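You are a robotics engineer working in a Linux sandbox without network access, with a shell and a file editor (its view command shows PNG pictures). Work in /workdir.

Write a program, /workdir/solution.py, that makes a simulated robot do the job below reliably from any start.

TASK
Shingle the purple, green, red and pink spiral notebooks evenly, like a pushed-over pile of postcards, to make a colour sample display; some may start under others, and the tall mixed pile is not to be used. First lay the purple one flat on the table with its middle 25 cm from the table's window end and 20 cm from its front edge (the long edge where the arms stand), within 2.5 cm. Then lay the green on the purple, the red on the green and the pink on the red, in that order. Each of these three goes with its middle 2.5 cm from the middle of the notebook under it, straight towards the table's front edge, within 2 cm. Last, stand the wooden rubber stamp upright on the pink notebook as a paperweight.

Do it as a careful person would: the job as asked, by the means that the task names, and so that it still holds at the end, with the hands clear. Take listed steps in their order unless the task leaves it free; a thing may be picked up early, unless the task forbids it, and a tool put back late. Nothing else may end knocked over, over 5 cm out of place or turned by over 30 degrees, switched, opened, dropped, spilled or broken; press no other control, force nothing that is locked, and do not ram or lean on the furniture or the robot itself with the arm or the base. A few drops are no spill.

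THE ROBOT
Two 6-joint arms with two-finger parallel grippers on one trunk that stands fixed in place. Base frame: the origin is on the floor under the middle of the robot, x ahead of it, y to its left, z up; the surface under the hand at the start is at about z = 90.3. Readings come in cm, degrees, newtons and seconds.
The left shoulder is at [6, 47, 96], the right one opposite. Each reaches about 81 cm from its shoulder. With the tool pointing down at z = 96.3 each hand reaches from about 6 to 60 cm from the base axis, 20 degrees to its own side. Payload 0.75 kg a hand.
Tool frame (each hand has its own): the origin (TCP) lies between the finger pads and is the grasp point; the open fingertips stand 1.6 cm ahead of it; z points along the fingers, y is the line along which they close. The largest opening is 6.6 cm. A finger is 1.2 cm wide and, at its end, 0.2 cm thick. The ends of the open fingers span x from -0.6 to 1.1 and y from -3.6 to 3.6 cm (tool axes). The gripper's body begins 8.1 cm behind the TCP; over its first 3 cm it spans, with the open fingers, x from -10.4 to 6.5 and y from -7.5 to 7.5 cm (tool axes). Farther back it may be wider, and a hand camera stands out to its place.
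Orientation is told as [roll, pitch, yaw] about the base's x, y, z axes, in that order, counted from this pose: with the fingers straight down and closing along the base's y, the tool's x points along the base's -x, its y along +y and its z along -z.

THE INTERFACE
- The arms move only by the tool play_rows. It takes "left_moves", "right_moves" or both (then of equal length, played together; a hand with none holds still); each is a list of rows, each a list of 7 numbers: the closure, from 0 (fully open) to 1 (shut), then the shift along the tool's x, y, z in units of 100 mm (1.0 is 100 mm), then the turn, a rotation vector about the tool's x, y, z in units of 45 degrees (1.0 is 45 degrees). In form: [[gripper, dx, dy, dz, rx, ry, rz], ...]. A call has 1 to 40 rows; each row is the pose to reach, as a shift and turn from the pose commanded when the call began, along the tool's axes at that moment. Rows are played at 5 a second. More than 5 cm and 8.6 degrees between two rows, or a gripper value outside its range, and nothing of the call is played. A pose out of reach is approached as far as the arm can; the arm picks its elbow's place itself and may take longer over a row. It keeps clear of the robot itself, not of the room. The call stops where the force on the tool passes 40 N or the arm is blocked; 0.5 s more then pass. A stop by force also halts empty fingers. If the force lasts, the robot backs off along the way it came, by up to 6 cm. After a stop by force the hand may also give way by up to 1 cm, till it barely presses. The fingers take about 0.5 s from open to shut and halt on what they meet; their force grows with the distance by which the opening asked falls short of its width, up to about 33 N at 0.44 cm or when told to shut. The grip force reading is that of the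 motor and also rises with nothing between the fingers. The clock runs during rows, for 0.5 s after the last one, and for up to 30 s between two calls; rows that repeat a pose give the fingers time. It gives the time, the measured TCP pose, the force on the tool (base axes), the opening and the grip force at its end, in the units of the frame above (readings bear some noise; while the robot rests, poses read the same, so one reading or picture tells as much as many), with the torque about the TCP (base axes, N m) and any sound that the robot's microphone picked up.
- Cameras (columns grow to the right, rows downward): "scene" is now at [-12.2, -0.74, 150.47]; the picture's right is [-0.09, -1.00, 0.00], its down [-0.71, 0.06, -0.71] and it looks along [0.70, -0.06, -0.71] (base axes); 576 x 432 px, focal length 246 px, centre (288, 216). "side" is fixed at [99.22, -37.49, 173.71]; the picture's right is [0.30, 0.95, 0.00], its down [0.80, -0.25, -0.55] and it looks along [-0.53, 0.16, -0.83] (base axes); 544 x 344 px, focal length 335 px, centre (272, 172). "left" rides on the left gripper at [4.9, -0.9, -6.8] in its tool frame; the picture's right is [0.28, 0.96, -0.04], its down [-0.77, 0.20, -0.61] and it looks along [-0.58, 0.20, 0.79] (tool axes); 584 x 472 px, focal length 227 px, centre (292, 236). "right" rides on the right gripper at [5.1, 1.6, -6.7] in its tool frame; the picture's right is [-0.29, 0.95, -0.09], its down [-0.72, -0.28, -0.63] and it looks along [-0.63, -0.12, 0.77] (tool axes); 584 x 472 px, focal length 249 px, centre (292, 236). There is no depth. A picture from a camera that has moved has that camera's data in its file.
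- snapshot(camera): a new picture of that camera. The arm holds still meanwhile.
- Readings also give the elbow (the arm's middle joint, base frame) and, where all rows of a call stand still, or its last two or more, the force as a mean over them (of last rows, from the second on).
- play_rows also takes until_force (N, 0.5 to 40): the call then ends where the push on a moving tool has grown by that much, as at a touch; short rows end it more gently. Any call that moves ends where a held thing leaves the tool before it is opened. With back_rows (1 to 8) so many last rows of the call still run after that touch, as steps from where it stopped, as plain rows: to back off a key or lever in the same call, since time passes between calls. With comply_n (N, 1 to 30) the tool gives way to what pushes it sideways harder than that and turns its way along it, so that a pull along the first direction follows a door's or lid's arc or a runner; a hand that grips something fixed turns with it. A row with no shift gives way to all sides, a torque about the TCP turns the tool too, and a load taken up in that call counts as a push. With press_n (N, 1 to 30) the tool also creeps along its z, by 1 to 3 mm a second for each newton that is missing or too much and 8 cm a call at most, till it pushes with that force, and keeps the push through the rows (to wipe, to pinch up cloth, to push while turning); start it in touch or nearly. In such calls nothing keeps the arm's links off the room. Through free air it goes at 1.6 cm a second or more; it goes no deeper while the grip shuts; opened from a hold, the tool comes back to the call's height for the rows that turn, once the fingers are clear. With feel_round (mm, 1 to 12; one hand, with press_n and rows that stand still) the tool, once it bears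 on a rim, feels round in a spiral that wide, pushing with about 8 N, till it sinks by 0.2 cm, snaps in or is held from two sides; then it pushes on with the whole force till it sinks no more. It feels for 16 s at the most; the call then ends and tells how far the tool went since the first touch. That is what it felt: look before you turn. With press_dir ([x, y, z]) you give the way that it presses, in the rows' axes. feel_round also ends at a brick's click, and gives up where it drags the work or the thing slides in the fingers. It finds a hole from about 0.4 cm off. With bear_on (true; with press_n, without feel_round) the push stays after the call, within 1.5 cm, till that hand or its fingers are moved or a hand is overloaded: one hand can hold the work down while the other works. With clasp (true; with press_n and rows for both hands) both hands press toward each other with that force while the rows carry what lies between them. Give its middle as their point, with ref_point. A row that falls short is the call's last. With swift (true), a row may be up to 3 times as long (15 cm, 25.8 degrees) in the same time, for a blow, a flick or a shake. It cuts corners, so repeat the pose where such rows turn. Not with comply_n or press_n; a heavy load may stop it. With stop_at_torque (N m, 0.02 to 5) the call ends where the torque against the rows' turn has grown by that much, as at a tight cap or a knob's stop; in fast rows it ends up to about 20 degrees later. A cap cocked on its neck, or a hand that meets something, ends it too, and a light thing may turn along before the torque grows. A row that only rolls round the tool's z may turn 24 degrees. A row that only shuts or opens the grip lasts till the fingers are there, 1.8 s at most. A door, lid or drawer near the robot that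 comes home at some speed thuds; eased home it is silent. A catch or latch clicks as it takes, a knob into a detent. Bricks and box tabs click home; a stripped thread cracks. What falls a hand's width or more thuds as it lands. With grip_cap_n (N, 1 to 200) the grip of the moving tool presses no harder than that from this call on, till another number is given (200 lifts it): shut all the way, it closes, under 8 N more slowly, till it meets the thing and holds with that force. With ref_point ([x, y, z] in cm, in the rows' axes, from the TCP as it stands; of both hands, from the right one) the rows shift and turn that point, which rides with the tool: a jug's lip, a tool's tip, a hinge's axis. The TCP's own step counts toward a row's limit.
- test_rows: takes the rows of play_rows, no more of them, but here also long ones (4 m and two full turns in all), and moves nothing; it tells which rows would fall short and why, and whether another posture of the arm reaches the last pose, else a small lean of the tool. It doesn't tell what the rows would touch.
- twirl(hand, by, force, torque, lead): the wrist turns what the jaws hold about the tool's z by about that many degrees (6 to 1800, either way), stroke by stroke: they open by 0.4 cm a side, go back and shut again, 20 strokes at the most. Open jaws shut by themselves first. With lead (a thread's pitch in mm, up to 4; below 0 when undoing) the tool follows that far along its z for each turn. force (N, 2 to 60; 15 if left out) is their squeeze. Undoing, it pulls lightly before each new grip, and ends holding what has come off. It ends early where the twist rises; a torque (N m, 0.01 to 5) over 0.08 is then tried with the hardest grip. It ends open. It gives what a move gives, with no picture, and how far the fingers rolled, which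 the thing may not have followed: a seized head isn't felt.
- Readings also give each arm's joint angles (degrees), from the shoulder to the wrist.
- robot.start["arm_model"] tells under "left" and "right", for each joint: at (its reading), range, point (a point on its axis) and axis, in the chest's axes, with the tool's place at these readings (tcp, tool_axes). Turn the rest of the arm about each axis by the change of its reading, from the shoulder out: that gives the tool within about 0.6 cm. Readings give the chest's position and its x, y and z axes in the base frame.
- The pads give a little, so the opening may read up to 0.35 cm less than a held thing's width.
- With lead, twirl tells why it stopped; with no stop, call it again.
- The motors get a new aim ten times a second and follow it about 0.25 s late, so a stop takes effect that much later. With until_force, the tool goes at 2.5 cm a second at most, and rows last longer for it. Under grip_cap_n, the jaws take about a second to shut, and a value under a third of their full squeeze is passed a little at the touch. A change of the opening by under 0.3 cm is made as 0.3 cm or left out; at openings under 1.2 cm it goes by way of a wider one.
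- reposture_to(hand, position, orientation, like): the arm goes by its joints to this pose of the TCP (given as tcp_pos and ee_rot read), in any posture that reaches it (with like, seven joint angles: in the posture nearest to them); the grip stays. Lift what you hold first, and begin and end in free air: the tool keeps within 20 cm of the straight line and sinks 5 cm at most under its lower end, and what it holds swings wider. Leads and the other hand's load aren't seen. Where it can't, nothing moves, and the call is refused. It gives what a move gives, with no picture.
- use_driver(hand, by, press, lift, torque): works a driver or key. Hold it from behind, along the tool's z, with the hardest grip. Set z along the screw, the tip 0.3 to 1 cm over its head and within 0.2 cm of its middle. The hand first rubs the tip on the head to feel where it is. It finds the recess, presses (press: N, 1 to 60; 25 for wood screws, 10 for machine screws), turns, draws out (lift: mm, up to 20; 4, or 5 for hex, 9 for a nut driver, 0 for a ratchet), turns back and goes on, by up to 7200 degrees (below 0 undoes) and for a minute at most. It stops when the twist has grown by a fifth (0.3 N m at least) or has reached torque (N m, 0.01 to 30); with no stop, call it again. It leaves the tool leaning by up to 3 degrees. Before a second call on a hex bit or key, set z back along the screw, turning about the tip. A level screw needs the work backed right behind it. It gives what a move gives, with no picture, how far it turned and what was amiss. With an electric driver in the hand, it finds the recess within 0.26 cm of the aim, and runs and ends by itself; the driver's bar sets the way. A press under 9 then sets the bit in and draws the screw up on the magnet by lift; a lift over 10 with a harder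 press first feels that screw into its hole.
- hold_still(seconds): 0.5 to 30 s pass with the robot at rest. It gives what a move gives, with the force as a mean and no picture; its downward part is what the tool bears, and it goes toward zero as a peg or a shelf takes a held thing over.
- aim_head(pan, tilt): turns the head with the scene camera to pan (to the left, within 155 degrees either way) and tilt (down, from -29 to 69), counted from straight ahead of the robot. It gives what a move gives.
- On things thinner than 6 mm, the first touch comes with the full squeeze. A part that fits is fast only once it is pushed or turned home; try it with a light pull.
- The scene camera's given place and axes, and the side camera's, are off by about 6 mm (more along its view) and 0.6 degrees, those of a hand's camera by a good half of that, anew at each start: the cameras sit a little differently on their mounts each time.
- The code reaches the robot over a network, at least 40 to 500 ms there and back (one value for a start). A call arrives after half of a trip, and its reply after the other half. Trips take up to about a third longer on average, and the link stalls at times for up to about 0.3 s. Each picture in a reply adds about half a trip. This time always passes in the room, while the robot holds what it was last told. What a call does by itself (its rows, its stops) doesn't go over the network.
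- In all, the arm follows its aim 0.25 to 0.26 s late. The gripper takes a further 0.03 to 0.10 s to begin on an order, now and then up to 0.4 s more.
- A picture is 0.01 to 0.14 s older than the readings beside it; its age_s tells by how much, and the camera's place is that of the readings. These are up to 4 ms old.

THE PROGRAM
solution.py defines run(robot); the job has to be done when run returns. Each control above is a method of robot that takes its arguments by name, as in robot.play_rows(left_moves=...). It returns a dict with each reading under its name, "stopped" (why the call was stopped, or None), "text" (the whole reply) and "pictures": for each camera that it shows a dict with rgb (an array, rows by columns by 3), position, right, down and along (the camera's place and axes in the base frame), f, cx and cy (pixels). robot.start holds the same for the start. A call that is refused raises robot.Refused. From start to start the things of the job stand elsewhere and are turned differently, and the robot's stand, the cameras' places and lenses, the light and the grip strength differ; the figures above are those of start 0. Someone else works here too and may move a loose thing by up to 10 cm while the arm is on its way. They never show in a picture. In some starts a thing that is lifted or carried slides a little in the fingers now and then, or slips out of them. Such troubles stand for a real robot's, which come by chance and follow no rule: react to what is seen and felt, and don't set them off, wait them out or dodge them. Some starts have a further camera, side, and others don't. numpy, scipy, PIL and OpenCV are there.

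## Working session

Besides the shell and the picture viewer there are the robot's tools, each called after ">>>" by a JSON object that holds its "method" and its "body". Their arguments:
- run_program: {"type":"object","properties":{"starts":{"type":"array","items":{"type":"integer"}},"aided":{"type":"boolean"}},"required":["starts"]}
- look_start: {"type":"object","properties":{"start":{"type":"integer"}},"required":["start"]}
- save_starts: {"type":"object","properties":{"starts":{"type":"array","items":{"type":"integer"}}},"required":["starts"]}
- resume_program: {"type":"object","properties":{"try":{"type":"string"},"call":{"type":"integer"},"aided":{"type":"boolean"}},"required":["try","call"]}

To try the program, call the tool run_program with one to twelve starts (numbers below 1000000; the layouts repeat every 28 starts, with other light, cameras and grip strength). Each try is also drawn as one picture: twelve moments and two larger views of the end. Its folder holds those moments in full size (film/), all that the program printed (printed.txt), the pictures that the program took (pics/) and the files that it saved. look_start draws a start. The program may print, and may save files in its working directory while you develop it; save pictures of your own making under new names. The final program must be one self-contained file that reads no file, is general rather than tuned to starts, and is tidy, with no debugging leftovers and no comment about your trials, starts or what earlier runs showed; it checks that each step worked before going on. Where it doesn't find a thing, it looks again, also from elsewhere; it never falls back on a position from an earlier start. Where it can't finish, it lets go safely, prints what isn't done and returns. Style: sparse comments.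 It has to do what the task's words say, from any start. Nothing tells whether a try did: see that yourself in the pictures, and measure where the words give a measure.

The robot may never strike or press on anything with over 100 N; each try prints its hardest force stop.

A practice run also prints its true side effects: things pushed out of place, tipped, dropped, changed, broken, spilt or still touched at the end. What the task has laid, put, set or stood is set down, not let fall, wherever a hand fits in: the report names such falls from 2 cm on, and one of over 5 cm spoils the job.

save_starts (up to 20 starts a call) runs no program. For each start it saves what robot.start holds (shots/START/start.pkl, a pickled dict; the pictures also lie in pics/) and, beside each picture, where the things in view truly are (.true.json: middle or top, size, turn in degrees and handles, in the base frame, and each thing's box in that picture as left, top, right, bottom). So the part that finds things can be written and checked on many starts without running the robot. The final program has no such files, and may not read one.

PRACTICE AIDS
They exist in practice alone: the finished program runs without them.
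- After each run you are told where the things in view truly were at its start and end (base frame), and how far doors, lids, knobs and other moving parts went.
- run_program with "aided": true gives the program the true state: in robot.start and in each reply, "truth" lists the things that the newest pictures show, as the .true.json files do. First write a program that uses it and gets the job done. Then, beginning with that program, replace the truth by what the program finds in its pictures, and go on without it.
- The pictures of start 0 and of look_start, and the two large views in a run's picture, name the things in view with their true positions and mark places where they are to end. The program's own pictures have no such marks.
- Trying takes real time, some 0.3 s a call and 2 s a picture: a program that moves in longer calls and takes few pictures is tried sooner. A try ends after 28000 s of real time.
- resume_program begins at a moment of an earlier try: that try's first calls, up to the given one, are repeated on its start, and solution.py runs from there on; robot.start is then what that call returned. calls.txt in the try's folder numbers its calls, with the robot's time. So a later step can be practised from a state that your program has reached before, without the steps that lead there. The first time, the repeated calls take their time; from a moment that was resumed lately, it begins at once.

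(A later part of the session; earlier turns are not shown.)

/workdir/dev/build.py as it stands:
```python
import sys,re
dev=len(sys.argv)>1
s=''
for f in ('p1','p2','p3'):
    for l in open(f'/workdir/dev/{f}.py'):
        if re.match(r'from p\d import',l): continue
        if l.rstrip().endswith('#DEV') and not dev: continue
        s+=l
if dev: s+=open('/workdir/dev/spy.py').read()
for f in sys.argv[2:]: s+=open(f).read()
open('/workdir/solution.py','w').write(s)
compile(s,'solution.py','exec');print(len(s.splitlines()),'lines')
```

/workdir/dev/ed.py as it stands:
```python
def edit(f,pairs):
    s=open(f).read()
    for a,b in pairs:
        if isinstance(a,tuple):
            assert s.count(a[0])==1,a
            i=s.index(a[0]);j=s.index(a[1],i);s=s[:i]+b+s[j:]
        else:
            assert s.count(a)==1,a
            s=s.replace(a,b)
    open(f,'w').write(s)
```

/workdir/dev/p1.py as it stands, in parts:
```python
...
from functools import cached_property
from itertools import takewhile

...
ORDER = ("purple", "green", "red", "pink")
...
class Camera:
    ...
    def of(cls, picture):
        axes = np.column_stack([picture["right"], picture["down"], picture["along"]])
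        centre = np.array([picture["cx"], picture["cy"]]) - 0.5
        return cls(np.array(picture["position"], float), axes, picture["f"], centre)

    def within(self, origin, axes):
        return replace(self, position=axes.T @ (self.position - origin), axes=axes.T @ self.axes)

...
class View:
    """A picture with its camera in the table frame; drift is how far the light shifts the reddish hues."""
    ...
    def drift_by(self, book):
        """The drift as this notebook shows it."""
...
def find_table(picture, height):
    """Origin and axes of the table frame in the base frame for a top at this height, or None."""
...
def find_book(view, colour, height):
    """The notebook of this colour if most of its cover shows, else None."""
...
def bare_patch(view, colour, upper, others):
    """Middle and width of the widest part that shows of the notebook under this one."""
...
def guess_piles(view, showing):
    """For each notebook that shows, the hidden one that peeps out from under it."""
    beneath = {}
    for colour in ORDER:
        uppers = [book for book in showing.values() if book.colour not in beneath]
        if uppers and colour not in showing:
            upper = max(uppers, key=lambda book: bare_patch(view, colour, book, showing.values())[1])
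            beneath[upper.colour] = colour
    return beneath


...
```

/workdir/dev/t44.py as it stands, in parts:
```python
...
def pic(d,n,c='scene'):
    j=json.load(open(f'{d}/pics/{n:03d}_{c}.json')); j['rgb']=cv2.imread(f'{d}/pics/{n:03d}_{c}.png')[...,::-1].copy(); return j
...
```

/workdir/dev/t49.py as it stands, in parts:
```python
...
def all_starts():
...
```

View /tmp/a.png

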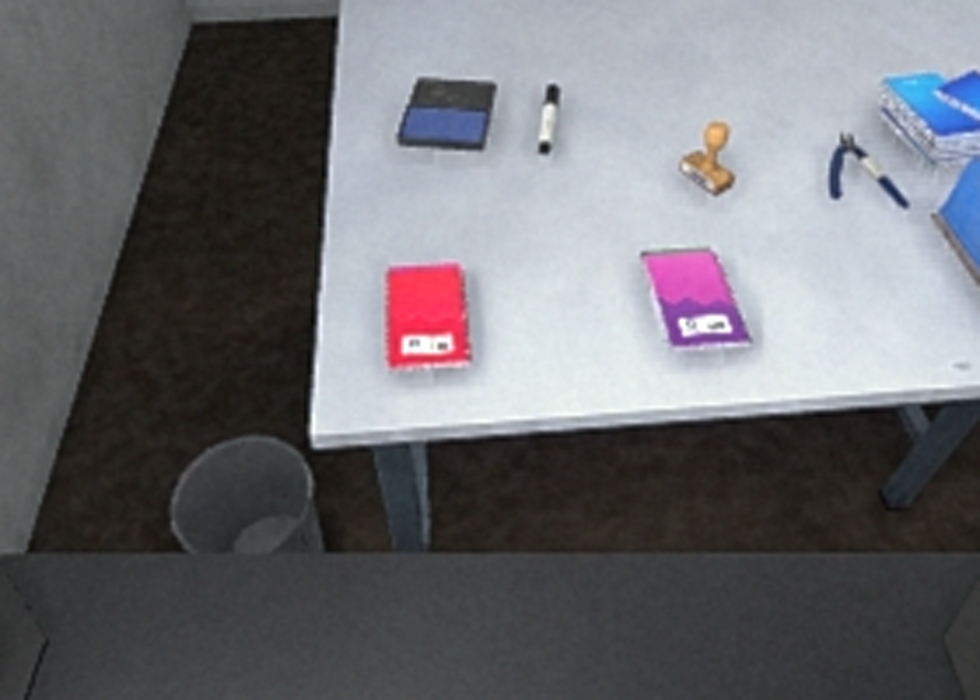

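```bash
cd /workdir/dev; python3 - <<'EOF'
from ed import edit
edit('p1.py',[('''    beneath = {}
    for colour in ORDER:
        uppers = [book for book in showing.values() if book.colour not in beneath]
        if uppers and colour not in showing:
            upper = max(uppers, key=lambda book: bare_patch(view, colour, book, showing.values())[1])
            beneath[upper.colour] = colour
    return beneath
''','''    def evidence(piles):
        widths = [bare_patch(view, lower, showing[upper], showing.values())[1] for upper, lower in piles.items()]
        # A strip under a centimetre may be only a colour fringe.
        return np.maximum(widths, 1.0).sum()

    hidden = [colour for colour in ORDER if colour not in showing]
    return max((dict(zip(uppers, hidden)) for uppers in permutations(showing)), key=evidence)
'''),('from itertools import takewhile','from itertools import permutations, takewhile')])
EOF
cat > t52.py <<'EOF'
from t49 import *
from multiprocessing import Pool
from collections import Counter
cv2.setNumThreads(1)
def one(a):
    s,(d,n)=a; p=pic(d,n); t=find_table(p,90)
    v=View(p['rgb'],Camera.of(p).within(*t)); b=find_book(v,'red',.8); v.drift=v.drift_by(b) if b else 0
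    B={c:b for c in ORDER if (b:=find_book(v,c,.8))}
    return str(guess_piles(v,B))+str(guess_piles(v,{}))
if __name__=='__main__':
    with Pool(8) as P: print(Counter(P.map(one,list(all_starts().items()))))
EOF
python3 t52.py; python3 build.py dev; cat fin.py | head -40; cat pp.py | head -40
```

```text
Counter({"{'purple': 'green', 'red': 'pink'}{}": 182})
1410 lines
# true end state of aided runs, in the true table frame
import sys,glob,re
from p2 import *
from rp import *
np.set_printoptions(precision=1,suppress=True,linewidth=220)
A=[]
for d in sorted(sum([glob.glob(f'/workdir/runs/{int(r):03d}_*') for r in sys.argv[1:]],[])):
    r,s=map(int,re.findall(r'\d+',d));log=getlog(r,s)
    tr=log[0][2]['truth'];tab=[t for t in tr if 'table' in t['name']][0];zt=tab['top'][2]
    top=sorted([t for t in tr if t['name']=='spiral notebook' and zt+.7<t['centre'][2]<zt+2],key=lambda t:t['centre'][1])
    v=np.array(top[1]['centre'])-top[0]['centre'];v[2]=0;v/=norm(v);u=np.array([v[1],-v[0],0]);O=np.array(tab['top'])-28*u+25*v;R=np.column_stack([u,v,Z]);yaw=np.degrees(np.arctan2(u[1],u[0]))
    T=[(t['name'][0],R.T@(t['centre']-O),wrap(t['yaw']-yaw+90,180),t['tilt']) for t in log[-1][2]['truth'] if t['name'] in('spiral notebook','rubber stamp') and (R.T@(t['centre']-O))[1]>-62]
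    T.sort(key=lambda t:t[1][2]);prev=np.array([22.5,-25,0]);out=[]
    for t in T[:4]:
        e=t[1]-prev+[2.5,0,0];prev=t[1];out.append('(%.1f %.1f y%.0f t%d)'%(*e[:2],t[2],t[3]));A.append([*e[:2],t[2]])
    print(r,s,*out,'stamp',T[-1][1]-prev,T[-1][3])
print(np.mean(A,0).round(2).tolist(),np.std(A,0).round(2).tolist())
# strokes on piles: how far upper and lower went
import glob,re,sys,numpy as np
np.set_printoptions(precision=1,suppress=True)
V=lambda s:np.array(s.split(),float)
R=[]
for f in sorted(glob.glob('/workdir/runs/*/notes.txt')):
    if int(f.split('/')[3][:3])<int(sys.argv[1]): continue
    L=open(f).read().splitlines(); T=[]
    for i,l in enumerate(L):
        if 'truth' in l: T+= [V(t) for t in re.findall(r's\[(.*?)\]',l)]
        g=re.search(r'^(\d+) .* slide (\w+) \[(.*?)\] \[(.*?)\]',l)
        if not g or ' patch ' not in L[i-1] or not T: continue
        w=float(L[i-1].split()[-1]); spot,way=V(g[3]),V(g[4]); z=dr=top=None; new=[]
        for m in L[i+1:i+25]:
            n=int(m.split()[0])
            if 'TROUBLE' in m and dr is None: break
            if ' pressed ' in m and z is None: z=V(re.search(r'tip \[(.*?)\]',m)[1])-spot;arm=m.split()[3][0]
            if ' track ' in m and top is None: top=V(re.search(r'\[(.*?)\]',m)[1])
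            if ' dragged ' in m and dr is None: dr=n;zd=V(re.search(r'tip \[(.*?)\]',m)[1])-spot
            if dr and n>dr+4: break
            if dr and 'truth' in m: new=[V(t) for t in re.findall(r's\[(.*?)\]',m)];break
        if not dr: continue
        try:
            up=[t for t in T if t[2]>.9 and np.linalg.norm((t-top)[:2])<1][-1]; lo=[t for t in T if t[2]<.6 and np.linalg.norm((t-top)[:2])<6.5][-1]
        except IndexError: continue
        u2=([t for t in new if t[2]>.6] or [up])[0]; l2=([t for t in new if t[2]<.6] or [lo])[0]
        R.append((f.split('/')[3],int(g[1]),arm,w>2.0,w,way,(u2-up)[:2],(l2-lo)[:2],(lo-up)[0],spot[0]-up[0]-6.2,z,zd[2]))
for arm in 'lr':
  for patch in (False,True):
    S=[r for r in R if r[2]==arm and r[3]==patch and np.linalg.norm(r[5])>1]
    fl=np.array([r[7]@r[5][:2]/(r[5]@r[5]) for r in S]); fu=np.array([r[6]@r[5][:2]/(r[5]@r[5]) for r in S])
    print(arm,'patch' if patch else 'top',len(S),'lower',np.percentile(fl,[0,10,25,50,75,100]) if S else '','upper',np.percentile(fu,[0,10,50,100]) if S else '')
    if patch:
        for r,a in zip(S,fl):
            if a<.8 or arm=='l' or len(sys.argv)>2: print('  ',r[0],r[1],'w%.1f'%r[4],r[5][:2],'up',r[6],'lo',r[7],'step %.1f gap %.1f'%r[8:10],'tip',r[10],'zd %.1f'%r[11])
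if len(sys.argv)>3:
    import rp
    from p1 import *
    logs={}
    for r in R:
```

>>> {"method": "run_program", "body": {"starts": [728,732,735,747,748,751,722,724,725,727], "aided": true}}

```text
start 728: the program ran to its end; ended at 335 s after 246 calls; force stops 0; side effects: none; picture: runs/062_start728/film.png
truly, at the start (base frame, cm): spiral notebook middle [39.7, -28.6, 91.5], turned -91.0 degrees; packing table window end top [55.8, -15.6, 90.3], turned -91.0 degrees; spiral notebook middle [41.2, -28.7, 90.7], turned -91.0 degrees; spiral notebook middle [40.0, -1.6, 91.5], turned -91.0 degrees; spiral notebook middle [41.5, -1.3, 90.7], turned -91.0 degrees; rubber stamp middle [63.3, -20.6, 94.2], turned -87.0 degrees; notebook cover middle [40.0, -1.5, 91.9], turned to -0.0 degrees (shut 0.0, open 185.0); notebook cover middle [41.5, -1.5, 91.1], turned to -0.0 degrees (shut 0.0, open 185.0); notebook cover middle [39.7, -28.5, 91.9], turned to -0.0 degrees (shut 0.0, open 185.0); notebook cover middle [41.2, -28.5, 91.1], turned to -0.0 degrees (shut 0.0, open 185.0); tape end middle [38.7, -61.9, 100.9], its own corners [[34.3, -60.6, 99.2], [34.3, -63.0, 99.2], [43.0, -63.1, 102.9], [43.0, -60.7, 102.9]], 100% lying open; tape reel middle [44.0, -62.0, 97.7], turned to 0.1 degrees (shut 0.0, open 360.0); tape dispenser middle [42.0, -61.9, 94.9], turned -91.0 degrees; wire nippers middle [61.8, -48.1, 90.8], turned -94.0 degrees
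truly, at the end (base frame, cm): spiral notebook middle [48.4, -15.9, 90.7], turned -89.0 degrees; packing table window end top [55.8, -15.6, 90.3], turned -91.0 degrees; spiral notebook middle [46.2, -16.2, 91.5], turned -89.0 degrees; spiral notebook middle [43.6, -16.5, 92.3], turned -87.0 degrees; spiral notebook middle [41.3, -16.1, 93.1], turned -89.0 degrees; rubber stamp middle [43.0, -16.5, 97.4], turned -72.0 degrees; tape end middle [38.7, -61.9, 100.9], its own corners [[34.3, -60.6, 99.2], [34.3, -63.0, 99.2], [43.0, -63.1, 102.9], [43.0, -60.7, 102.9]], 100% lying open; tape reel middle [44.0, -62.0, 97.7], turned to 0.1 degrees (shut 0.0, open 360.0); tape dispenser middle [42.0, -61.9, 94.9], turned -91.0 degrees; notebook cover middle [41.3, -16.3, 93.5], turned to -0.0 degrees (shut 0.0, open 185.0); notebook cover middle [43.6, -16.3, 92.7], turned to -0.0 degrees (shut 0.0, open 185.0); notebook cover middle [46.2, -16.1, 91.9], turned to -0.0 degrees (shut 0.0, open 185.0); wire nippers middle [61.8, -48.1, 90.8], turned -94.0 degrees; nipper handle middle [60.2, -51.9, 90.8], turned to -0.0 degrees (shut 0.0, open 16.0); notebook cover middle [48.4, -15.7, 91.1], turned to -0.0 degrees (shut 0.0, open 185.0)
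truly, parts that move: notebook cover turns from 0 (shut) to 185 (open) degrees: -0 at the start, -0 to -0 on the way, -0 at the end; notebook cover turns from 0 (shut) to 185 (open) degrees: -0 at the start, -0 to -0 on the way, -0 at the end; notebook cover turns from 0 (shut) to 185 (open) degrees: -0 at the start, -0 to -0 on the way, -0 at the end; notebook cover turns from 0 (shut) to 185 (open) degrees: -0 at the start, -0 to -0 on the way, -0 at the end; tape reel turns from 0 (shut) to 360 (open) degrees: 0.1 at the start, 0.1 to 0.1 on the way, 0.1 at the end; nipper handle turns from 0 (shut) to 16 (open) degrees: -0 at the start, -0 to -0 on the way, -0 at the end; notebook cover turns from 0 (shut) to 185 (open) degrees: -0 at the start, -0 to -0 on the way, -0 at the end; notebook cover turns from 0 (shut) to 185 (open) degrees: -0 at the start, -0 to -0 on the way, -0 at the end
Done.

start 732: the program ran to its end; ended at 412 s after 255 calls; force stops 0; side effects: none; picture: runs/062_start732/film.png
truly, at the start (base frame, cm): spiral notebook middle [41.2, -25.7, 92.0], turned -94.0 degrees; packing table window end top [58.2, -13.8, 90.9], turned -94.0 degrees; spiral notebook middle [42.7, -25.8, 91.2], turned -94.0 degrees; spiral notebook middle [43.2, 1.2, 92.0], turned -94.0 degrees; spiral notebook middle [44.8, 1.4, 91.2], turned -94.0 degrees; rubber stamp middle [67.7, -21.7, 94.8], turned -32.0 degrees; notebook cover middle [43.3, 1.4, 92.4], turned to -0.0 degrees (shut 0.0, open 185.0); notebook cover middle [44.8, 1.2, 91.6], turned to -0.0 degrees (shut 0.0, open 185.0); notebook cover middle [41.2, -25.6, 92.4], turned to -0.0 degrees (shut 0.0, open 185.0); notebook cover middle [42.7, -25.7, 91.6], turned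 to -0.0 degrees (shut 0.0, open 185.0); tape end middle [38.0, -58.8, 101.4], its own corners [[33.8, -57.3, 99.7], [33.6, -59.7, 99.7], [42.2, -60.4, 103.4], [42.4, -58.0, 103.4]], 100% lying open; tape reel middle [43.4, -59.3, 98.2], turned to 0.1 degrees (shut 0.0, open 360.0); tape dispenser middle [41.4, -59.1, 95.5], turned -95.0 degrees
truly, at the end (base frame, cm): spiral notebook middle [50.4, -13.7, 91.2], turned -91.0 degrees; packing table window end top [58.2, -13.8, 90.9], turned -94.0 degrees; spiral notebook middle [48.5, -14.0, 92.0], turned -95.0 degrees; spiral notebook middle [45.6, -13.8, 92.8], turned -91.0 degrees; spiral notebook middle [42.8, -13.2, 93.6], turned -90.0 degrees; rubber stamp middle [45.4, -13.6, 98.0], turned -14.0 degrees; tape end middle [38.0, -58.8, 101.4], its own corners [[33.8, -57.3, 99.7], [33.6, -59.7, 99.7], [42.2, -60.4, 103.4], [42.4, -58.0, 103.4]], 100% lying open; tape reel middle [43.4, -59.3, 98.2], turned to 0.1 degrees (shut 0.0, open 360.0); tape dispenser middle [41.4, -59.1, 95.5], turned -95.0 degrees; notebook cover middle [42.8, -13.4, 94.0], turned to -0.0 degrees (shut 0.0, open 185.0); notebook cover middle [45.6, -13.6, 93.2], turned to -0.0 degrees (shut 0.0, open 185.0); wire nippers middle [62.3, -52.5, 91.4], turned -77.0 degrees; notebook cover middle [48.5, -13.8, 92.4], turned to -0.0 degrees (shut 0.0, open 185.0); nipper handle middle [61.9, -56.7, 91.4], turned to -0.0 degrees (shut 0.0, open 16.0); notebook cover middle [50.4, -13.6, 91.6], turned to -0.0 degrees (shut 0.0, open 185.0); notebook cover middle [64.1, -63.7, 95.6], turned to -0.0 degrees (shut 0.0, open 185.0)
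truly, parts that move: notebook cover turns from 0 (shut) to 185 (open) degrees: -0 at the start, -0 to -0 on the way, -0 at the end; notebook cover turns from 0 (shut) to 185 (open) degrees: -0 at the start, -0 to -0 on the way, -0 at the end; notebook cover turns from 0 (shut) to 185 (open) degrees: -0 at the start, -0 to -0 on the way, -0 at the end; notebook cover turns from 0 (shut) to 185 (open) degrees: -0 at the start, -0 to -0 on the way, -0 at the end; tape reel turns from 0 (shut) to 360 (open) degrees: 0.1 at the start, 0.1 to 0.1 on the way, 0.1 at the end; nipper handle turns from 0 (shut) to 16 (open) degrees: -0 at the start, -0 to -0 on the way, -0 at the end; notebook cover turns from 0 (shut) to 185 (open) degrees: -0 at the start, -0 to -0 on the way, -0 at the end; notebook cover turns from 0 (shut) to 185 (open) degrees: -0 at the start, -0 to -0 on the way, -0 at the end
Done.

start 735: the program ran to its end; ended at 319 s after 222 calls; force stops 0; side effects: none; picture: runs/062_start735/film.png
truly, at the start (base frame, cm): spiral notebook middle [42.8, -3.0, 91.3], turned -91.0 degrees; packing table window end top [59.1, 9.9, 90.2], turned -91.0 degrees; spiral notebook middle [44.3, -3.0, 90.5], turned -91.0 degrees; spiral notebook middle [43.3, 24.0, 91.3], turned -91.0 degrees; spiral notebook middle [44.8, 24.3, 90.5], turned -91.0 degrees; rubber stamp middle [60.4, -10.6, 94.1], turned -59.0 degrees; notebook cover middle [43.3, 24.2, 91.7], turned to -0.0 degrees (shut 0.0, open 185.0); wrapping film sheet middle [43.5, -60.5, 90.2], its own corners [[31.5, -43.2, 90.2], [29.9, -76.5, 90.2], [55.5, -77.8, 90.2], [57.1, -44.4, 90.2]], 100% lying open; wrapping film sheet middle [43.3, -60.1, 90.2], its own corners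 [[31.6, -42.7, 90.2], [29.5, -76.0, 90.2], [55.0, -77.6, 90.2], [57.1, -44.2, 90.2]], 100% lying open; wrapping film sheet middle [43.4, -60.2, 90.2], its own corners [[31.5, -42.9, 90.2], [29.7, -76.2, 90.2], [55.3, -77.6, 90.2], [57.1, -44.3, 90.2]], 100% lying open; notebook cover middle [44.8, 24.2, 90.9], turned to -0.0 degrees (shut 0.0, open 185.0); notebook cover middle [43.2, -91.4, 94.9], turned to -0.0 degrees (shut 0.0, open 185.0); spiral notebook middle [43.1, -91.6, 94.5], turned 85.0 degrees; notebook cover middle [42.7, -93.5, 99.6], turned to -0.0 degrees (shut 0.0, open 185.0); spiral notebook middle [42.5, -93.5, 99.2], turned 178.0 degrees; spiral notebook middle [43.1, -91.6, 93.7], turned 84.0 degrees
truly, at the end (base frame, cm): spiral notebook middle [51.1, 9.4, 90.5], turned -93.0 degrees; packing table window end top [59.1, 9.9, 90.2], turned -91.0 degrees; spiral notebook middle [48.8, 9.3, 91.3], turned -93.0 degrees; spiral notebook middle [46.0, 9.4, 92.1], turned -92.0 degrees; spiral notebook middle [43.5, 9.9, 92.9], turned -93.0 degrees; rubber stamp middle [45.9, 9.4, 97.2], turned -39.0 degrees; tape end middle [41.6, -36.2, 100.7], its own corners [[37.2, -34.9, 99.0], [37.2, -37.3, 99.0], [45.9, -37.5, 102.7], [45.9, -35.1, 102.7]], 100% lying open; tape reel middle [46.9, -36.3, 97.5], turned to 0.1 degrees (shut 0.0, open 360.0); tape dispenser middle [45.0, -36.3, 94.8], turned -91.0 degrees; wrapping film sheet middle [43.3, -60.1, 90.2], its own corners [[31.6, -42.7, 90.2], [29.5, -76.0, 90.2], [55.0, -77.6, 90.2], [57.1, -44.2, 90.2]], 100% lying open; wrapping film sheet middle [43.4, -60.2, 90.2], its own corners [[31.5, -42.9, 90.2], [29.7, -76.2, 90.2], [55.3, -77.6, 90.2], [57.1, -44.3, 90.2]], 100% lying open; wrapping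 film sheet middle [43.5, -60.5, 90.2], its own corners [[31.5, -43.2, 90.2], [29.9, -76.5, 90.2], [55.5, -77.8, 90.2], [57.1, -44.4, 90.2]], 100% lying open; notebook cover middle [43.4, 9.7, 93.3], turned to -0.0 degrees (shut 0.0, open 185.0); notebook cover middle [66.0, -46.1, 95.7], turned to -0.0 degrees (shut 0.0, open 185.0); spiral notebook middle [66.1, -46.2, 95.3], turned -63.0 degrees; notebook cover middle [46.0, 9.6, 92.5], turned to -0.0 degrees (shut 0.0, open 185.0)
truly, parts that move: notebook cover turns from 0 (shut) to 185 (open) degrees: -0 at the start, -0 to -0 on the way, -0 at the end; notebook cover turns from 0 (shut) to 185 (open) degrees: -0 at the start, -0 to -0 on the way, -0 at the end; notebook cover turns from 0 (shut) to 185 (open) degrees: -0 at the start, -0 to -0 on the way, -0 at the end; notebook cover turns from 0 (shut) to 185 (open) degrees: -0 at the start, -0 to -0 on the way, -0 at the end; notebook cover turns from 0 (shut) to 185 (open) degrees: -0 at the start, -0 to -0 on the way, -0 at the end; notebook cover turns from 0 (shut) to 185 (open) degrees: -0 at the start, -0 to -0 on the way, -0 at the end; tape reel turns from 0 (shut) to 360 (open) degrees: 0.1 at the start, 0.1 to 0.1 on the way, 0.1 at the end; notebook cover turns from 0 (shut) to 185 (open) degrees: -0 at the start, -0 to -0 on the way, -0 at the end
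Done.

start 747: the program ran to its end; ended at 387 s after 251 calls; force stops 0; side effects: none; picture: runs/062_start747/film.png
truly, at the start (base frame, cm): spiral notebook middle [36.6, -25.4, 90.8], turned -94.0 degrees; packing table window end top [53.6, -13.5, 89.7], turned -94.0 degrees; spiral notebook middle [38.1, -25.5, 90.0], turned -94.0 degrees; spiral notebook middle [38.7, 1.5, 90.8], turned -94.0 degrees; spiral notebook middle [40.3, 1.7, 90.0], turned -94.0 degrees; rubber stamp middle [66.2, -37.1, 93.6], turned 8.0 degrees; notebook cover middle [36.7, -25.2, 91.2], turned to -0.0 degrees (shut 0.0, open 185.0); notebook cover middle [38.2, -25.4, 90.4], turned to -0.0 degrees (shut 0.0, open 185.0); notebook cover middle [38.8, 1.7, 91.2], turned to -0.0 degrees (shut 0.0, open 185.0); notebook cover middle [40.3, 1.6, 90.4], turned to -0.0 degrees (shut 0.0, open 185.0); tape reel middle [38.7, -59.0, 97.0], turned to 0.1 degrees (shut 0.0, open 360.0); wire nippers middle [57.8, -47.1, 90.2], turned -122.0 degrees; tape dispenser middle [36.7, -58.8, 94.3], turned -95.0 degrees; nipper handle middle [54.6, -49.7, 90.2], turned to -0.0 degrees (shut 0.0, open 16.0); marker pen middle [73.4, -18.6, 90.6], turned -43.0 degrees
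truly, at the end (base frame, cm): spiral notebook middle [45.4, -12.5, 90.0], turned -92.0 degrees; packing table window end top [53.6, -13.5, 89.7], turned -94.0 degrees; spiral notebook middle [43.3, -12.5, 90.8], turned -92.0 degrees; spiral notebook middle [40.9, -12.7, 91.6], turned -92.0 degrees; spiral notebook middle [38.7, -12.4, 92.4], turned -92.0 degrees; rubber stamp middle [40.2, -13.0, 96.8], turned 42.0 degrees; tape end middle [33.4, -58.5, 100.2], its own corners [[29.1, -57.0, 98.5], [28.9, -59.3, 98.5], [37.6, -60.1, 102.2], [37.8, -57.7, 102.2]], 100% lying open; tape reel middle [38.7, -59.0, 97.0], turned to 0.1 degrees (shut 0.0, open 360.0); tape dispenser middle [36.7, -58.8, 94.3], turned -95.0 degrees; nipper handle middle [54.6, -49.7, 90.2], turned to -0.0 degrees (shut 0.0, open 16.0); wire nippers middle [57.8, -47.1, 90.2], turned -122.0 degrees; notebook cover middle [38.7, -12.6, 92.8], turned to -0.0 degrees (shut 0.0, open 185.0); notebook cover middle [40.9, -12.5, 92.0], turned to -0.0 degrees (shut 0.0, open 185.0); notebook cover middle [43.4, -12.4, 91.2], turned to -0.0 degrees (shut 0.0, open 185.0); notebook cover middle [59.5, -63.5, 94.4], turned to -0.0 degrees (shut 0.0, open 185.0); spiral notebook middle [59.5, -63.3, 94.0], turned -88.0 degrees
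truly, parts that move: notebook cover turns from 0 (shut) to 185 (open) degrees: -0 at the start, -0 to -0 on the way, -0 at the end; notebook cover turns from 0 (shut) to 185 (open) degrees: -0 at the start, -0 to -0 on the way, -0 at the end; notebook cover turns from 0 (shut) to 185 (open) degrees: -0 at the start, -0 to -0 on the way, -0 at the end; notebook cover turns from 0 (shut) to 185 (open) degrees: -0 at the start, -0 to -0 on the way, -0 at the end; tape reel turns from 0 (shut) to 360 (open) degrees: 0.1 at the start, 0.1 to 0.1 on the way, 0.1 at the end; nipper handle turns from 0 (shut) to 16 (open) degrees: -0 at the start, -0 to -0 on the way, -0 at the end; notebook cover turns from 0 (shut) to 185 (open) degrees: -0 at the start, -0 to -0 on the way, -0 at the end; notebook cover turns from 0 (shut) to 185 (open) degrees: -0 at the start, -0 to -0 on the way, -0 at the end
Done.

start 748: the program ran to its end; ended at 353 s after 243 calls; force stops 0; side effects: none; picture: runs/062_start748/film.png
truly, at the start (base frame, cm): spiral notebook middle [39.2, -16.2, 90.2], turned -97.0 degrees; packing table window end top [56.7, -5.0, 89.1], turned -97.0 degrees; spiral notebook middle [40.7, -16.4, 89.4], turned -97.0 degrees; spiral notebook middle [42.5, 10.6, 90.2], turned -97.0 degrees; spiral notebook middle [44.0, 10.8, 89.4], turned -97.0 degrees; rubber stamp middle [60.8, -12.8, 93.0], turned -157.0 degrees; notebook cover middle [39.3, -16.0, 90.6], turned to -0.0 degrees (shut 0.0, open 185.0); notebook cover middle [42.5, 10.8, 90.6], turned to -0.0 degrees (shut 0.0, open 185.0); notebook cover middle [40.7, -16.2, 89.8], turned to -0.0 degrees (shut 0.0, open 185.0); notebook cover middle [44.0, 10.6, 89.8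], turned to -0.0 degrees (shut 0.0, open 185.0); tape reel middle [39.9, -49.8, 96.4], turned to 0.1 degrees (shut 0.0, open 360.0); tape dispenser middle [37.9, -49.5, 93.7], turned -97.0 degrees; nipper handle middle [62.0, -43.8, 89.6], turned to -0.0 degrees (shut 0.0, open 16.0); wire nippers middle [66.0, -42.5, 89.6], turned -142.0 degrees; spiral notebook middle [60.4, -55.0, 93.4], turned -91.0 degrees; notebook cover middle [60.4, -55.2, 93.8], turned to -0.0 degrees (shut 0.0, open 185.0)
truly, at the end (base frame, cm): spiral notebook middle [48.3, -4.4, 89.4], turned -95.0 degrees; packing table window end top [56.7, -5.0, 89.1], turned -97.0 degrees; spiral notebook middle [46.3, -4.3, 90.2], turned -96.0 degrees; spiral notebook middle [44.1, -3.8, 91.0], turned -99.0 degrees; spiral notebook middle [42.1, -3.0, 91.8], turned -101.0 degrees; rubber stamp middle [43.4, -3.4, 96.2], turned -139.0 degrees; tape end middle [34.5, -49.1, 99.6], its own corners [[30.3, -47.4, 97.9], [30.0, -49.8, 97.9], [38.6, -50.8, 101.6], [38.9, -48.5, 101.6]], 100% lying open; tape reel middle [39.9, -49.8, 96.4], turned to 0.1 degrees (shut 0.0, open 360.0); tape dispenser middle [37.9, -49.5, 93.7], turned -97.0 degrees; wrapping film sheet middle [33.8, -73.1, 89.1], its own corners [[23.9, -54.5, 89.1], [18.4, -87.4, 89.1], [43.6, -91.7, 89.1], [49.2, -58.7, 89.1]], 100% lying open; wrapping film sheet middle [33.8, -73.2, 89.1], its own corners [[23.8, -54.7, 89.1], [18.6, -87.7, 89.1], [43.9, -91.7, 89.1], [49.1, -58.7, 89.1]], 100% lying open; wrapping film sheet middle [33.9, -73.4, 89.1], its own corners [[23.8, -55.0, 89.1], [18.7, -88.0, 89.1], [44.1, -91.9, 89.1], [49.1, -58.9, 89.1]], 100% lying open; notebook cover middle [57.8, -61.5, 94.6], turned to -0.0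 degrees (shut 0.0, open 185.0); notebook cover middle [60.4, -55.2, 93.8], turned to -0.0 degrees (shut 0.0, open 185.0); spiral notebook middle [57.8, -61.6, 94.2], turned -69.0 degrees; spiral notebook middle [60.4, -55.0, 93.4], turned -91.0 degrees
truly, parts that move: notebook cover turns from 0 (shut) to 185 (open) degrees: -0 at the start, -0 to -0 on the way, -0 at the end; notebook cover turns from 0 (shut) to 185 (open) degrees: -0 at the start, -0 to -0 on the way, -0 at the end; notebook cover turns from 0 (shut) to 185 (open) degrees: -0 at the start, -0 to -0 on the way, -0 at the end; notebook cover turns from 0 (shut) to 185 (open) degrees: -0 at the start, -0 to -0 on the way, -0 at the end; tape reel turns from 0 (shut) to 360 (open) degrees: 0.1 at the start, 0.1 to 0.1 on the way, 0.1 at the end; nipper handle turns from 0 (shut) to 16 (open) degrees: -0 at the start, -0 to -0 on the way, -0 at the end; notebook cover turns from 0 (shut) to 185 (open) degrees: -0 at the start, -0 to -0 on the way, -0 at the end; notebook cover turns from 0 (shut) to 185 (open) degrees: -0 at the start, -0 to -0 on the way, -0 at the end
Done.

start 751: the program ran to its end; ended at 470 s after 328 calls; force stops 2, the hardest at 46 N; side effects: none; picture: runs/062_start751/film.png
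truly, at the start (base frame, cm): spiral notebook middle [41.9, -29.0, 91.2], turned -90.0 degrees; packing table window end top [57.8, -15.7, 90.1], turned -90.0 degrees; spiral notebook middle [43.4, -29.0, 90.4], turned -90.0 degrees; spiral notebook middle [41.7, -2.0, 91.2], turned -90.0 degrees; spiral notebook middle [43.2, -1.6, 90.4], turned -90.0 degrees; rubber stamp middle [67.1, -24.8, 94.0], turned 138.0 degrees; notebook cover middle [41.7, -1.8, 91.6], turned to -0.0 degrees (shut 0.0, open 185.0); notebook cover middle [43.2, -1.8, 90.8], turned to -0.0 degrees (shut 0.0, open 185.0); notebook cover middle [41.9, -28.8, 91.6], turned to -0.0 degrees (shut 0.0, open 185.0); notebook cover middle [43.4, -28.8, 90.8], turned to -0.0 degrees (shut 0.0, open 185.0); tape end middle [41.5, -62.2, 100.6], its own corners [[37.1, -61.1, 98.9], [37.1, -63.5, 98.9], [45.7, -63.4, 102.6], [45.7, -61.0, 102.6]], 100% lying open
truly, at the end (base frame, cm): spiral notebook middle [35.1, -29.4, 91.2], turned -94.0 degrees; packing table window end top [57.8, -15.7, 90.1], turned -90.0 degrees; spiral notebook middle [29.6, -29.6, 90.4], turned -89.0 degrees; spiral notebook middle [31.8, -41.5, 90.4], turned -104.0 degrees; spiral notebook middle [33.6, -3.7, 90.4], turned -89.0 degrees; rubber stamp middle [67.1, -24.8, 94.0], turned 138.0 degrees; notebook cover middle [31.9, -41.3, 90.8], turned to -0.0 degrees (shut 0.0, open 185.0); notebook cover middle [29.6, -29.4, 90.8], turned to -0.0 degrees (shut 0.0, open 185.0); notebook cover middle [35.1, -29.2, 91.6], turned to -0.0 degrees (shut 0.0, open 185.0); tape end middle [41.5, -62.2, 100.6], its own corners [[37.1, -61.1, 98.9], [37.1, -63.5, 98.9], [45.7, -63.4, 102.6], [45.7, -61.0, 102.6]], 100%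 lying open; tape reel middle [46.8, -62.2, 97.4], turned to 0.1 degrees (shut 0.0, open 360.0); tape dispenser middle [44.8, -62.2, 94.7], turned -90.0 degrees; wire nippers middle [62.0, -55.3, 90.6], turned -79.0 degrees; nipper handle middle [61.4, -59.4, 90.6], turned to -0.0 degrees (shut 0.0, open 16.0)
truly, parts that move: notebook cover turns from 0 (shut) to 185 (open) degrees: -0 at the start, -0 to -0 on the way, -0 at the end; notebook cover turns from 0 (shut) to 185 (open) degrees: -0 at the start, -0 to -0 on the way, -0 at the end; notebook cover turns from 0 (shut) to 185 (open) degrees: -0 at the start, -0 to -0 on the way, -0 at the end; notebook cover turns from 0 (shut) to 185 (open) degrees: -0 at the start, -0 to -0 on the way, -0 at the end; tape reel turns from 0 (shut) to 360 (open) degrees: 0.1 at the start, 0.1 to 0.1 on the way, 0.1 at the end; nipper handle turns from 0 (shut) to 16 (open) degrees: -0 at the start, -0 to -0 on the way, -0 at the end; notebook cover turns from 0 (shut) to 185 (open) degrees: -0 at the start, -0 to -0 on the way, -0 at the end; notebook cover turns from 0 (shut) to 185 (open) degrees: -0 at the start, -0 to -0 on the way, -0 at the end
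Setback: the right arm stopped: stopped in row 21 (right hand): the force on the tool passed its limit at 40 N (the readings are from after the stop); the commanded pose is now the measured one
Setback: the right arm stopped: stopped in row 1 (right hand): the force on the tool passed its limit at 46 N (the readings are from after the stop); the commanded pose is now the measured one
Setback: the purple notebook is not under the fingers
Setback: the pinch missed the purple notebook
Setback: the pinch missed the purple notebook
Setback: the pinch missed the purple notebook
Setback: the pinch missed the purple notebook
Setback: the pinch missed the purple notebook
Setback: the pinch missed the purple notebook
Setback: the pinch missed the purple notebook
Not done: laying the purple notebook, laying the green notebook, laying the red notebook, laying the pink notebook, standing the stamp on top.

start 722: the program ran to its end; ended at 368 s after 238 calls; force stops 0; side effects: none; picture: runs/062_start722/film.png
truly, at the start (base frame, cm): spiral notebook middle [35.7, -20.5, 91.6], turned -90.0 degrees; packing table window end top [51.6, -7.2, 90.5], turned -90.0 degrees; spiral notebook middle [37.2, -20.5, 90.8], turned -90.0 degrees; spiral notebook middle [35.5, 6.5, 91.6], turned -90.0 degrees; spiral notebook middle [37.0, 6.9, 90.8], turned -90.0 degrees; rubber stamp middle [63.7, -27.8, 94.4], turned -153.0 degrees; notebook cover middle [35.7, -20.3, 92.0], turned to -0.0 degrees (shut 0.0, open 185.0); notebook cover middle [37.2, -20.3, 91.2], turned to -0.0 degrees (shut 0.0, open 185.0); notebook cover middle [35.5, 6.7, 92.0], turned to -0.0 degrees (shut 0.0, open 185.0); notebook cover middle [37.0, 6.7, 91.2], turned to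 -0.0 degrees (shut 0.0, open 185.0); tape end middle [35.3, -53.8, 101.0], its own corners [[30.9, -52.6, 99.3], [30.9, -55.0, 99.3], [39.6, -55.0, 103.0], [39.6, -52.6, 103.0]], 100% lying open; tape reel middle [40.6, -53.8, 97.8], turned to 0.1 degrees (shut 0.0, open 360.0); tape dispenser middle [38.6, -53.8, 95.1], turned -90.0 degrees; wire nippers middle [57.7, -44.9, 91.0], turned -64.0 degrees; nipper handle middle [58.2, -49.0, 91.0], turned to -0.0 degrees (shut 0.0, open 16.0); spiral notebook middle [61.6, -56.3, 94.8], turned -83.0 degrees
truly, at the end (base frame, cm): spiral notebook middle [43.2, -7.4, 90.8], turned -89.0 degrees; packing table window end top [51.6, -7.2, 90.5], turned -90.0 degrees; spiral notebook middle [41.1, -7.6, 91.6], turned -91.0 degrees; spiral notebook middle [38.5, -7.5, 92.4], turned -90.0 degrees; spiral notebook middle [36.0, -7.2, 93.2], turned -88.0 degrees; rubber stamp middle [37.9, -8.2, 97.6], turned -122.0 degrees; tape end middle [35.3, -53.8, 101.0], its own corners [[30.9, -52.6, 99.3], [30.9, -55.0, 99.3], [39.6, -55.0, 103.0], [39.6, -52.6, 103.0]], 100% lying open; tape reel middle [40.6, -53.8, 97.8], turned to 0.1 degrees (shut 0.0, open 360.0); tape dispenser middle [38.6, -53.8, 95.1], turned -90.0 degrees; wire nippers middle [57.7, -44.9, 91.0], turned -64.0 degrees; nipper handle middle [58.2, -49.0, 91.0], turned to -0.0 degrees (shut 0.0, open 16.0); notebook cover middle [36.0, -7.4, 93.6], turned to -0.0 degrees (shut 0.0, open 185.0); notebook cover middle [38.5, -7.3, 92.8], turned to -0.0 degrees (shut 0.0, open 185.0); notebook cover middle [41.1, -7.4, 92.0], turned to -0.0 degrees (shut 0.0, open 185.0); notebook cover middle [61.7, -56.5, 95.2], turned to -0.0 degrees (shut 0.0, open 185.0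); spiral notebook middle [61.6, -56.3, 94.8], turned -83.0 degrees
truly, parts that move: notebook cover turns from 0 (shut) to 185 (open) degrees: -0 at the start, -0 to -0 on the way, -0 at the end; notebook cover turns from 0 (shut) to 185 (open) degrees: -0 at the start, -0 to -0 on the way, -0 at the end; notebook cover turns from 0 (shut) to 185 (open) degrees: -0 at the start, -0 to -0 on the way, -0 at the end; notebook cover turns from 0 (shut) to 185 (open) degrees: -0 at the start, -0 to -0 on the way, -0 at the end; tape reel turns from 0 (shut) to 360 (open) degrees: 0.1 at the start, 0.1 to 0.1 on the way, 0.1 at the end; nipper handle turns from 0 (shut) to 16 (open) degrees: -0 at the start, -0 to -0 on the way, -0 at the end; notebook cover turns from 0 (shut) to 185 (open) degrees: -0 at the start, -0 to -0 on the way, -0 at the end; notebook cover turns from 0 (shut) to 185 (open) degrees: -0 at the start, -0 to -0 on the way, -0 at the end
Done.

start 724: the program ran to its end; ended at 396 s after 234 calls; force stops 0; side effects: none; picture: runs/062_start724/film.png
truly, at the start (base frame, cm): spiral notebook middle [36.9, -27.6, 91.0], turned -97.0 degrees; packing table window end top [54.3, -16.4, 89.9], turned -97.0 degrees; spiral notebook middle [38.4, -27.8, 90.2], turned -97.0 degrees; spiral notebook middle [40.1, -0.8, 91.0], turned -97.0 degrees; spiral notebook middle [41.6, -0.6, 90.2], turned -97.0 degrees; rubber stamp middle [57.5, -39.1, 93.8], turned -24.0 degrees; notebook cover middle [36.9, -27.4, 91.4], turned to -0.0 degrees (shut 0.0, open 185.0); notebook cover middle [38.4, -27.6, 90.6], turned to -0.0 degrees (shut 0.0, open 185.0); tape reel middle [37.7, -61.2, 97.2], turned to 0.1 degrees (shut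 0.0, open 360.0); tape dispenser middle [35.7, -61.0, 94.5], turned -97.0 degrees; wire nippers middle [57.8, -49.4, 90.4], turned -98.0 degrees; nipper handle middle [55.9, -53.1, 90.4], turned to -0.0 degrees (shut 0.0, open 16.0); notebook cover middle [40.1, -0.6, 91.4], turned to -0.0 degrees (shut 0.0, open 185.0); notebook cover middle [41.6, -0.8, 90.6], turned to -0.0 degrees (shut 0.0, open 185.0); ink pad middle [68.5, -11.7, 90.7], turned -64.0 degrees
truly, at the end (base frame, cm): spiral notebook middle [46.0, -15.7, 90.2], turned -94.0 degrees; packing table window end top [54.3, -16.4, 89.9], turned -97.0 degrees; spiral notebook middle [44.4, -15.9, 91.0], turned -94.0 degrees; spiral notebook middle [42.3, -15.9, 91.8], turned -95.0 degrees; spiral notebook middle [39.9, -15.3, 92.6], turned -94.0 degrees; rubber stamp middle [40.7, -16.0, 97.0], turned 11.0 degrees; tape end middle [32.3, -60.5, 100.4], its own corners [[28.1, -58.8, 98.7], [27.8, -61.2, 98.7], [36.4, -62.3, 102.4], [36.7, -59.9, 102.4]], 100% lying open; tape reel middle [37.7, -61.2, 97.2], turned to 0.1 degrees (shut 0.0, open 360.0); tape dispenser middle [35.7, -61.0, 94.5], turned -97.0 degrees; nipper handle middle [55.9, -53.1, 90.4], turned to -0.0 degrees (shut 0.0, open 16.0); wire nippers middle [57.8, -49.4, 90.4], turned -98.0 degrees; notebook cover middle [39.9, -15.5, 93.0], turned to -0.0 degrees (shut 0.0, open 185.0); notebook cover middle [42.4, -15.8, 92.2], turned to -0.0 degrees (shut 0.0, open 185.0); notebook cover middle [44.4, -15.7, 91.4], turned to -0.0 degrees (shut 0.0, open 185.0); notebook cover middle [58.2, -66.5, 94.6], turned to -0.0 degrees (shut 0.0, open 185.0); spiral notebook middle [58.2, -66.3, 94.2], turned -90.0 degrees
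truly, parts that move: notebook cover turns from 0 (shut) to 185 (open) degrees: -0 at the start, -0 to -0 on the way, -0 at the end; notebook cover turns from 0 (shut) to 185 (open) degrees: -0 at the start, -0 to -0 on the way, -0 at the end; tape reel turns from 0 (shut) to 360 (open) degrees: 0.1 at the start, 0.1 to 0.1 on the way, 0.1 at the end; nipper handle turns from 0 (shut) to 16 (open) degrees: -0 at the start, -0 to -0 on the way, -0 at the end; notebook cover turns from 0 (shut) to 185 (open) degrees: -0 at the start, -0 to -0 on the way, -0 at the end; notebook cover turns from 0 (shut) to 185 (open) degrees: -0 at the start, -0 to -0 on the way, -0 at the end; notebook cover turns from 0 (shut) to 185 (open) degrees: -0 at the start, -0 to -0 on the way, -0 at the end; notebook cover turns from 0 (shut) to 185 (open) degrees: -0 at the start, -0 to -0 on the way, -0 at the end
Done.

start 725: the program ran to its end; ended at 343 s after 235 calls; force stops 0; side effects: none; picture: runs/062_start725/film.png
truly, at the start (base frame, cm): spiral notebook middle [34.3, -11.6, 91.8], turned -89.0 degrees; packing table window end top [50.1, 1.8, 90.7], turned -89.0 degrees; spiral notebook middle [35.8, -11.5, 91.0], turned -89.0 degrees; spiral notebook middle [33.9, 15.4, 91.8], turned -89.0 degrees; spiral notebook middle [35.4, 15.8, 91.0], turned -89.0 degrees; rubber stamp middle [55.2, -20.3, 94.6], turned -160.0 degrees; notebook cover middle [34.3, -11.4, 92.2], turned to -0.0 degrees (shut 0.0, open 185.0); notebook cover middle [33.9, 15.6, 92.2], turned to -0.0 degrees (shut 0.0, open 185.0); notebook cover middle [35.8, -11.4, 91.4], turned to -0.0 degrees (shut 0.0, open 185.0); notebook cover middle [35.4, 15.6, 91.4],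 turned to -0.0 degrees (shut 0.0, open 185.0); tape end middle [34.1, -44.8, 101.3], its own corners [[29.7, -43.6, 99.6], [29.7, -46.0, 99.6], [38.4, -46.0, 103.2], [38.3, -43.6, 103.2]], 100% lying open; tape reel middle [39.4, -44.8, 98.0], turned to 0.1 degrees (shut 0.0, open 360.0); tape dispenser middle [37.4, -44.8, 95.3], turned -90.0 degrees; wire nippers middle [55.3, -34.6, 91.2], turned -127.0 degrees; nipper handle middle [51.8, -36.9, 91.2], turned to -0.0 degrees (shut 0.0, open 16.0); ink pad middle [65.8, 13.6, 91.5], turned -107.0 degrees
truly, at the end (base frame, cm): spiral notebook middle [42.0, 1.3, 91.0], turned -88.0 degrees; packing table window end top [50.1, 1.8, 90.7], turned -89.0 degrees; spiral notebook middle [40.0, 1.1, 91.8], turned -88.0 degrees; spiral notebook middle [38.1, 1.4, 92.6], turned -95.0 degrees; spiral notebook middle [35.8, 2.0, 93.4], turned -92.0 degrees; rubber stamp middle [37.7, 0.4, 97.8], turned -132.0 degrees; tape end middle [34.1, -44.8, 101.3], its own corners [[29.7, -43.6, 99.6], [29.7, -46.0, 99.6], [38.4, -46.0, 103.2], [38.3, -43.6, 103.2]], 100% lying open; tape reel middle [39.4, -44.8, 98.0], turned to 0.1 degrees (shut 0.0, open 360.0); tape dispenser middle [37.4, -44.8, 95.3], turned -90.0 degrees; nipper handle middle [51.8, -36.9, 91.2], turned to -0.0 degrees (shut 0.0, open 16.0); wire nippers middle [55.3, -34.6, 91.2], turned -127.0 degrees; wrapping film sheet middle [36.5, -68.7, 90.8], its own corners [[24.2, -51.6, 90.8], [23.2, -85.0, 90.8], [48.8, -85.8, 90.8], [49.8, -52.4, 90.8]], 100% lying open; wrapping film sheet middle [36.6, -68.8, 90.7], its own corners [[24.2, -51.8, 90.7], [23.4, -85.2, 90.7], [49.0, -85.8, 90.7], [49.8, -52.4, 90.7]], 100% lying open; wrapping film sheet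 middle [36.7, -69.0, 90.7], its own corners [[24.2, -52.1, 90.7], [23.6, -85.5, 90.7], [49.2, -85.9, 90.7], [49.8, -52.5, 90.7]], 100% lying open; notebook cover middle [58.7, -53.9, 96.2], turned to -0.0 degrees (shut 0.0, open 185.0); notebook cover middle [60.5, -47.4, 95.4], turned to -0.0 degrees (shut 0.0, open 185.0)
truly, parts that move: notebook cover turns from 0 (shut) to 185 (open) degrees: -0 at the start, -0 to -0 on the way, -0 at the end; notebook cover turns from 0 (shut) to 185 (open) degrees: -0 at the start, -0 to -0 on the way, -0 at the end; notebook cover turns from 0 (shut) to 185 (open) degrees: -0 at the start, -0 to -0 on the way, -0 at the end; notebook cover turns from 0 (shut) to 185 (open) degrees: -0 at the start, -0 to -0 on the way, -0 at the end; tape reel turns from 0 (shut) to 360 (open) degrees: 0.1 at the start, 0.1 to 0.1 on the way, 0.1 at the end; nipper handle turns from 0 (shut) to 16 (open) degrees: -0 at the start, -0 to -0 on the way, -0 at the end; notebook cover turns from 0 (shut) to 185 (open) degrees: -0 at the start, -0 to -0 on the way, -0 at the end; notebook cover turns from 0 (shut) to 185 (open) degrees: -0 at the start, -0 to -0 on the way, -0 at the end
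Done.

start 727: the program ran to its end; ended at 385 s after 231 calls; force stops 0; side effects: none; picture: runs/062_start727/film.png
truly, at the start (base frame, cm): spiral notebook middle [39.0, -21.3, 91.2], turned -84.0 degrees; packing table window end top [53.6, -6.6, 90.1], turned -84.0 degrees; spiral notebook middle [40.5, -21.2, 90.4], turned -84.0 degrees; spiral notebook middle [36.4, 5.6, 91.2], turned -84.0 degrees; spiral notebook middle [37.8, 6.1, 90.4], turned -84.0 degrees; rubber stamp middle [54.5, -21.1, 94.0], turned 83.0 degrees; notebook cover middle [36.4, 5.7, 91.6], turned to -0.0 degrees (shut 0.0, open 185.0); notebook cover middle [37.8, 5.9, 90.8], turned to -0.0 degrees (shut 0.0, open 185.0); notebook cover middle [39.0, -21.1, 91.6], turned to -0.0 degrees (shut 0.0, open 185.0); notebook cover middle [40.5, -21.0, 90.8], turned to -0.0 degrees (shut 0.0, open 185.0); tape end middle [41.6, -54.5, 100.6], its own corners [[37.1, -53.7, 98.9], [37.3, -56.1, 98.9], [45.9, -55.3, 102.6], [45.7, -52.9, 102.6]], 100% lying open; tape reel middle [46.9, -54.0, 97.4], turned to 0.1 degrees (shut 0.0, open 360.0); tape dispenser middle [44.9, -54.2, 94.7], turned -85.0 degrees
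truly, at the end (base frame, cm): spiral notebook middle [45.9, -8.1, 90.4], turned -84.0 degrees; packing table window end top [53.6, -6.6, 90.1], turned -84.0 degrees; spiral notebook middle [43.8, -8.7, 91.2], turned -83.0 degrees; spiral notebook middle [41.8, -9.1, 92.0], turned -83.0 degrees; spiral notebook middle [39.8, -9.0, 92.8], turned -81.0 degrees; rubber stamp middle [40.6, -9.6, 97.2], turned 101.0 degrees; tape reel middle [46.9, -54.0, 97.4], turned to 0.1 degrees (shut 0.0, open 360.0); tape dispenser middle [44.9, -54.2, 94.7], turned -85.0 degrees; notebook cover middle [39.8, -9.1, 93.2], turned to -0.0 degrees (shut 0.0, open 185.0); notebook cover middle [41.8, -9.0, 92.4], turned to -0.0 degrees (shut 0.0, open 185.0); notebook cover middle [43.8, -8.6, 91.6], turned to -0.0 degrees (shut 0.0, open 185.0); notebook cover middle [45.9, -7.9, 90.8], turned to -0.0 degrees (shut 0.0, open 185.0)
truly, parts that move: notebook cover turns from 0 (shut) to 185 (open) degrees: -0 at the start, -0 to -0 on the way, -0 at the end; notebook cover turns from 0 (shut) to 185 (open) degrees: -0 at the start, -0 to -0 on the way, -0 at the end; notebook cover turns from 0 (shut) to 185 (open) degrees: -0 at the start, -0 to -0 on the way, -0 at the end; notebook cover turns from 0 (shut) to 185 (open) degrees: -0 at the start, -0 to -0 on the way, -0 at the end; tape reel turns from 0 (shut) to 360 (open) degrees: 0.1 at the start, 0.1 to 0.1 on the way, 0.1 at the end; notebook cover turns from 0 (shut) to 185 (open) degrees: -0 at the start, -0 to -0 on the way, -0 at the end; nipper handle turns from 0 (shut) to 16 (open) degrees: -0 at the start, -0 to -0 on the way, -0 at the end; notebook cover turns from 0 (shut) to 185 (open) degrees: -0 at the start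, -0 to -0 on the way, -0 at the end
Done.
```

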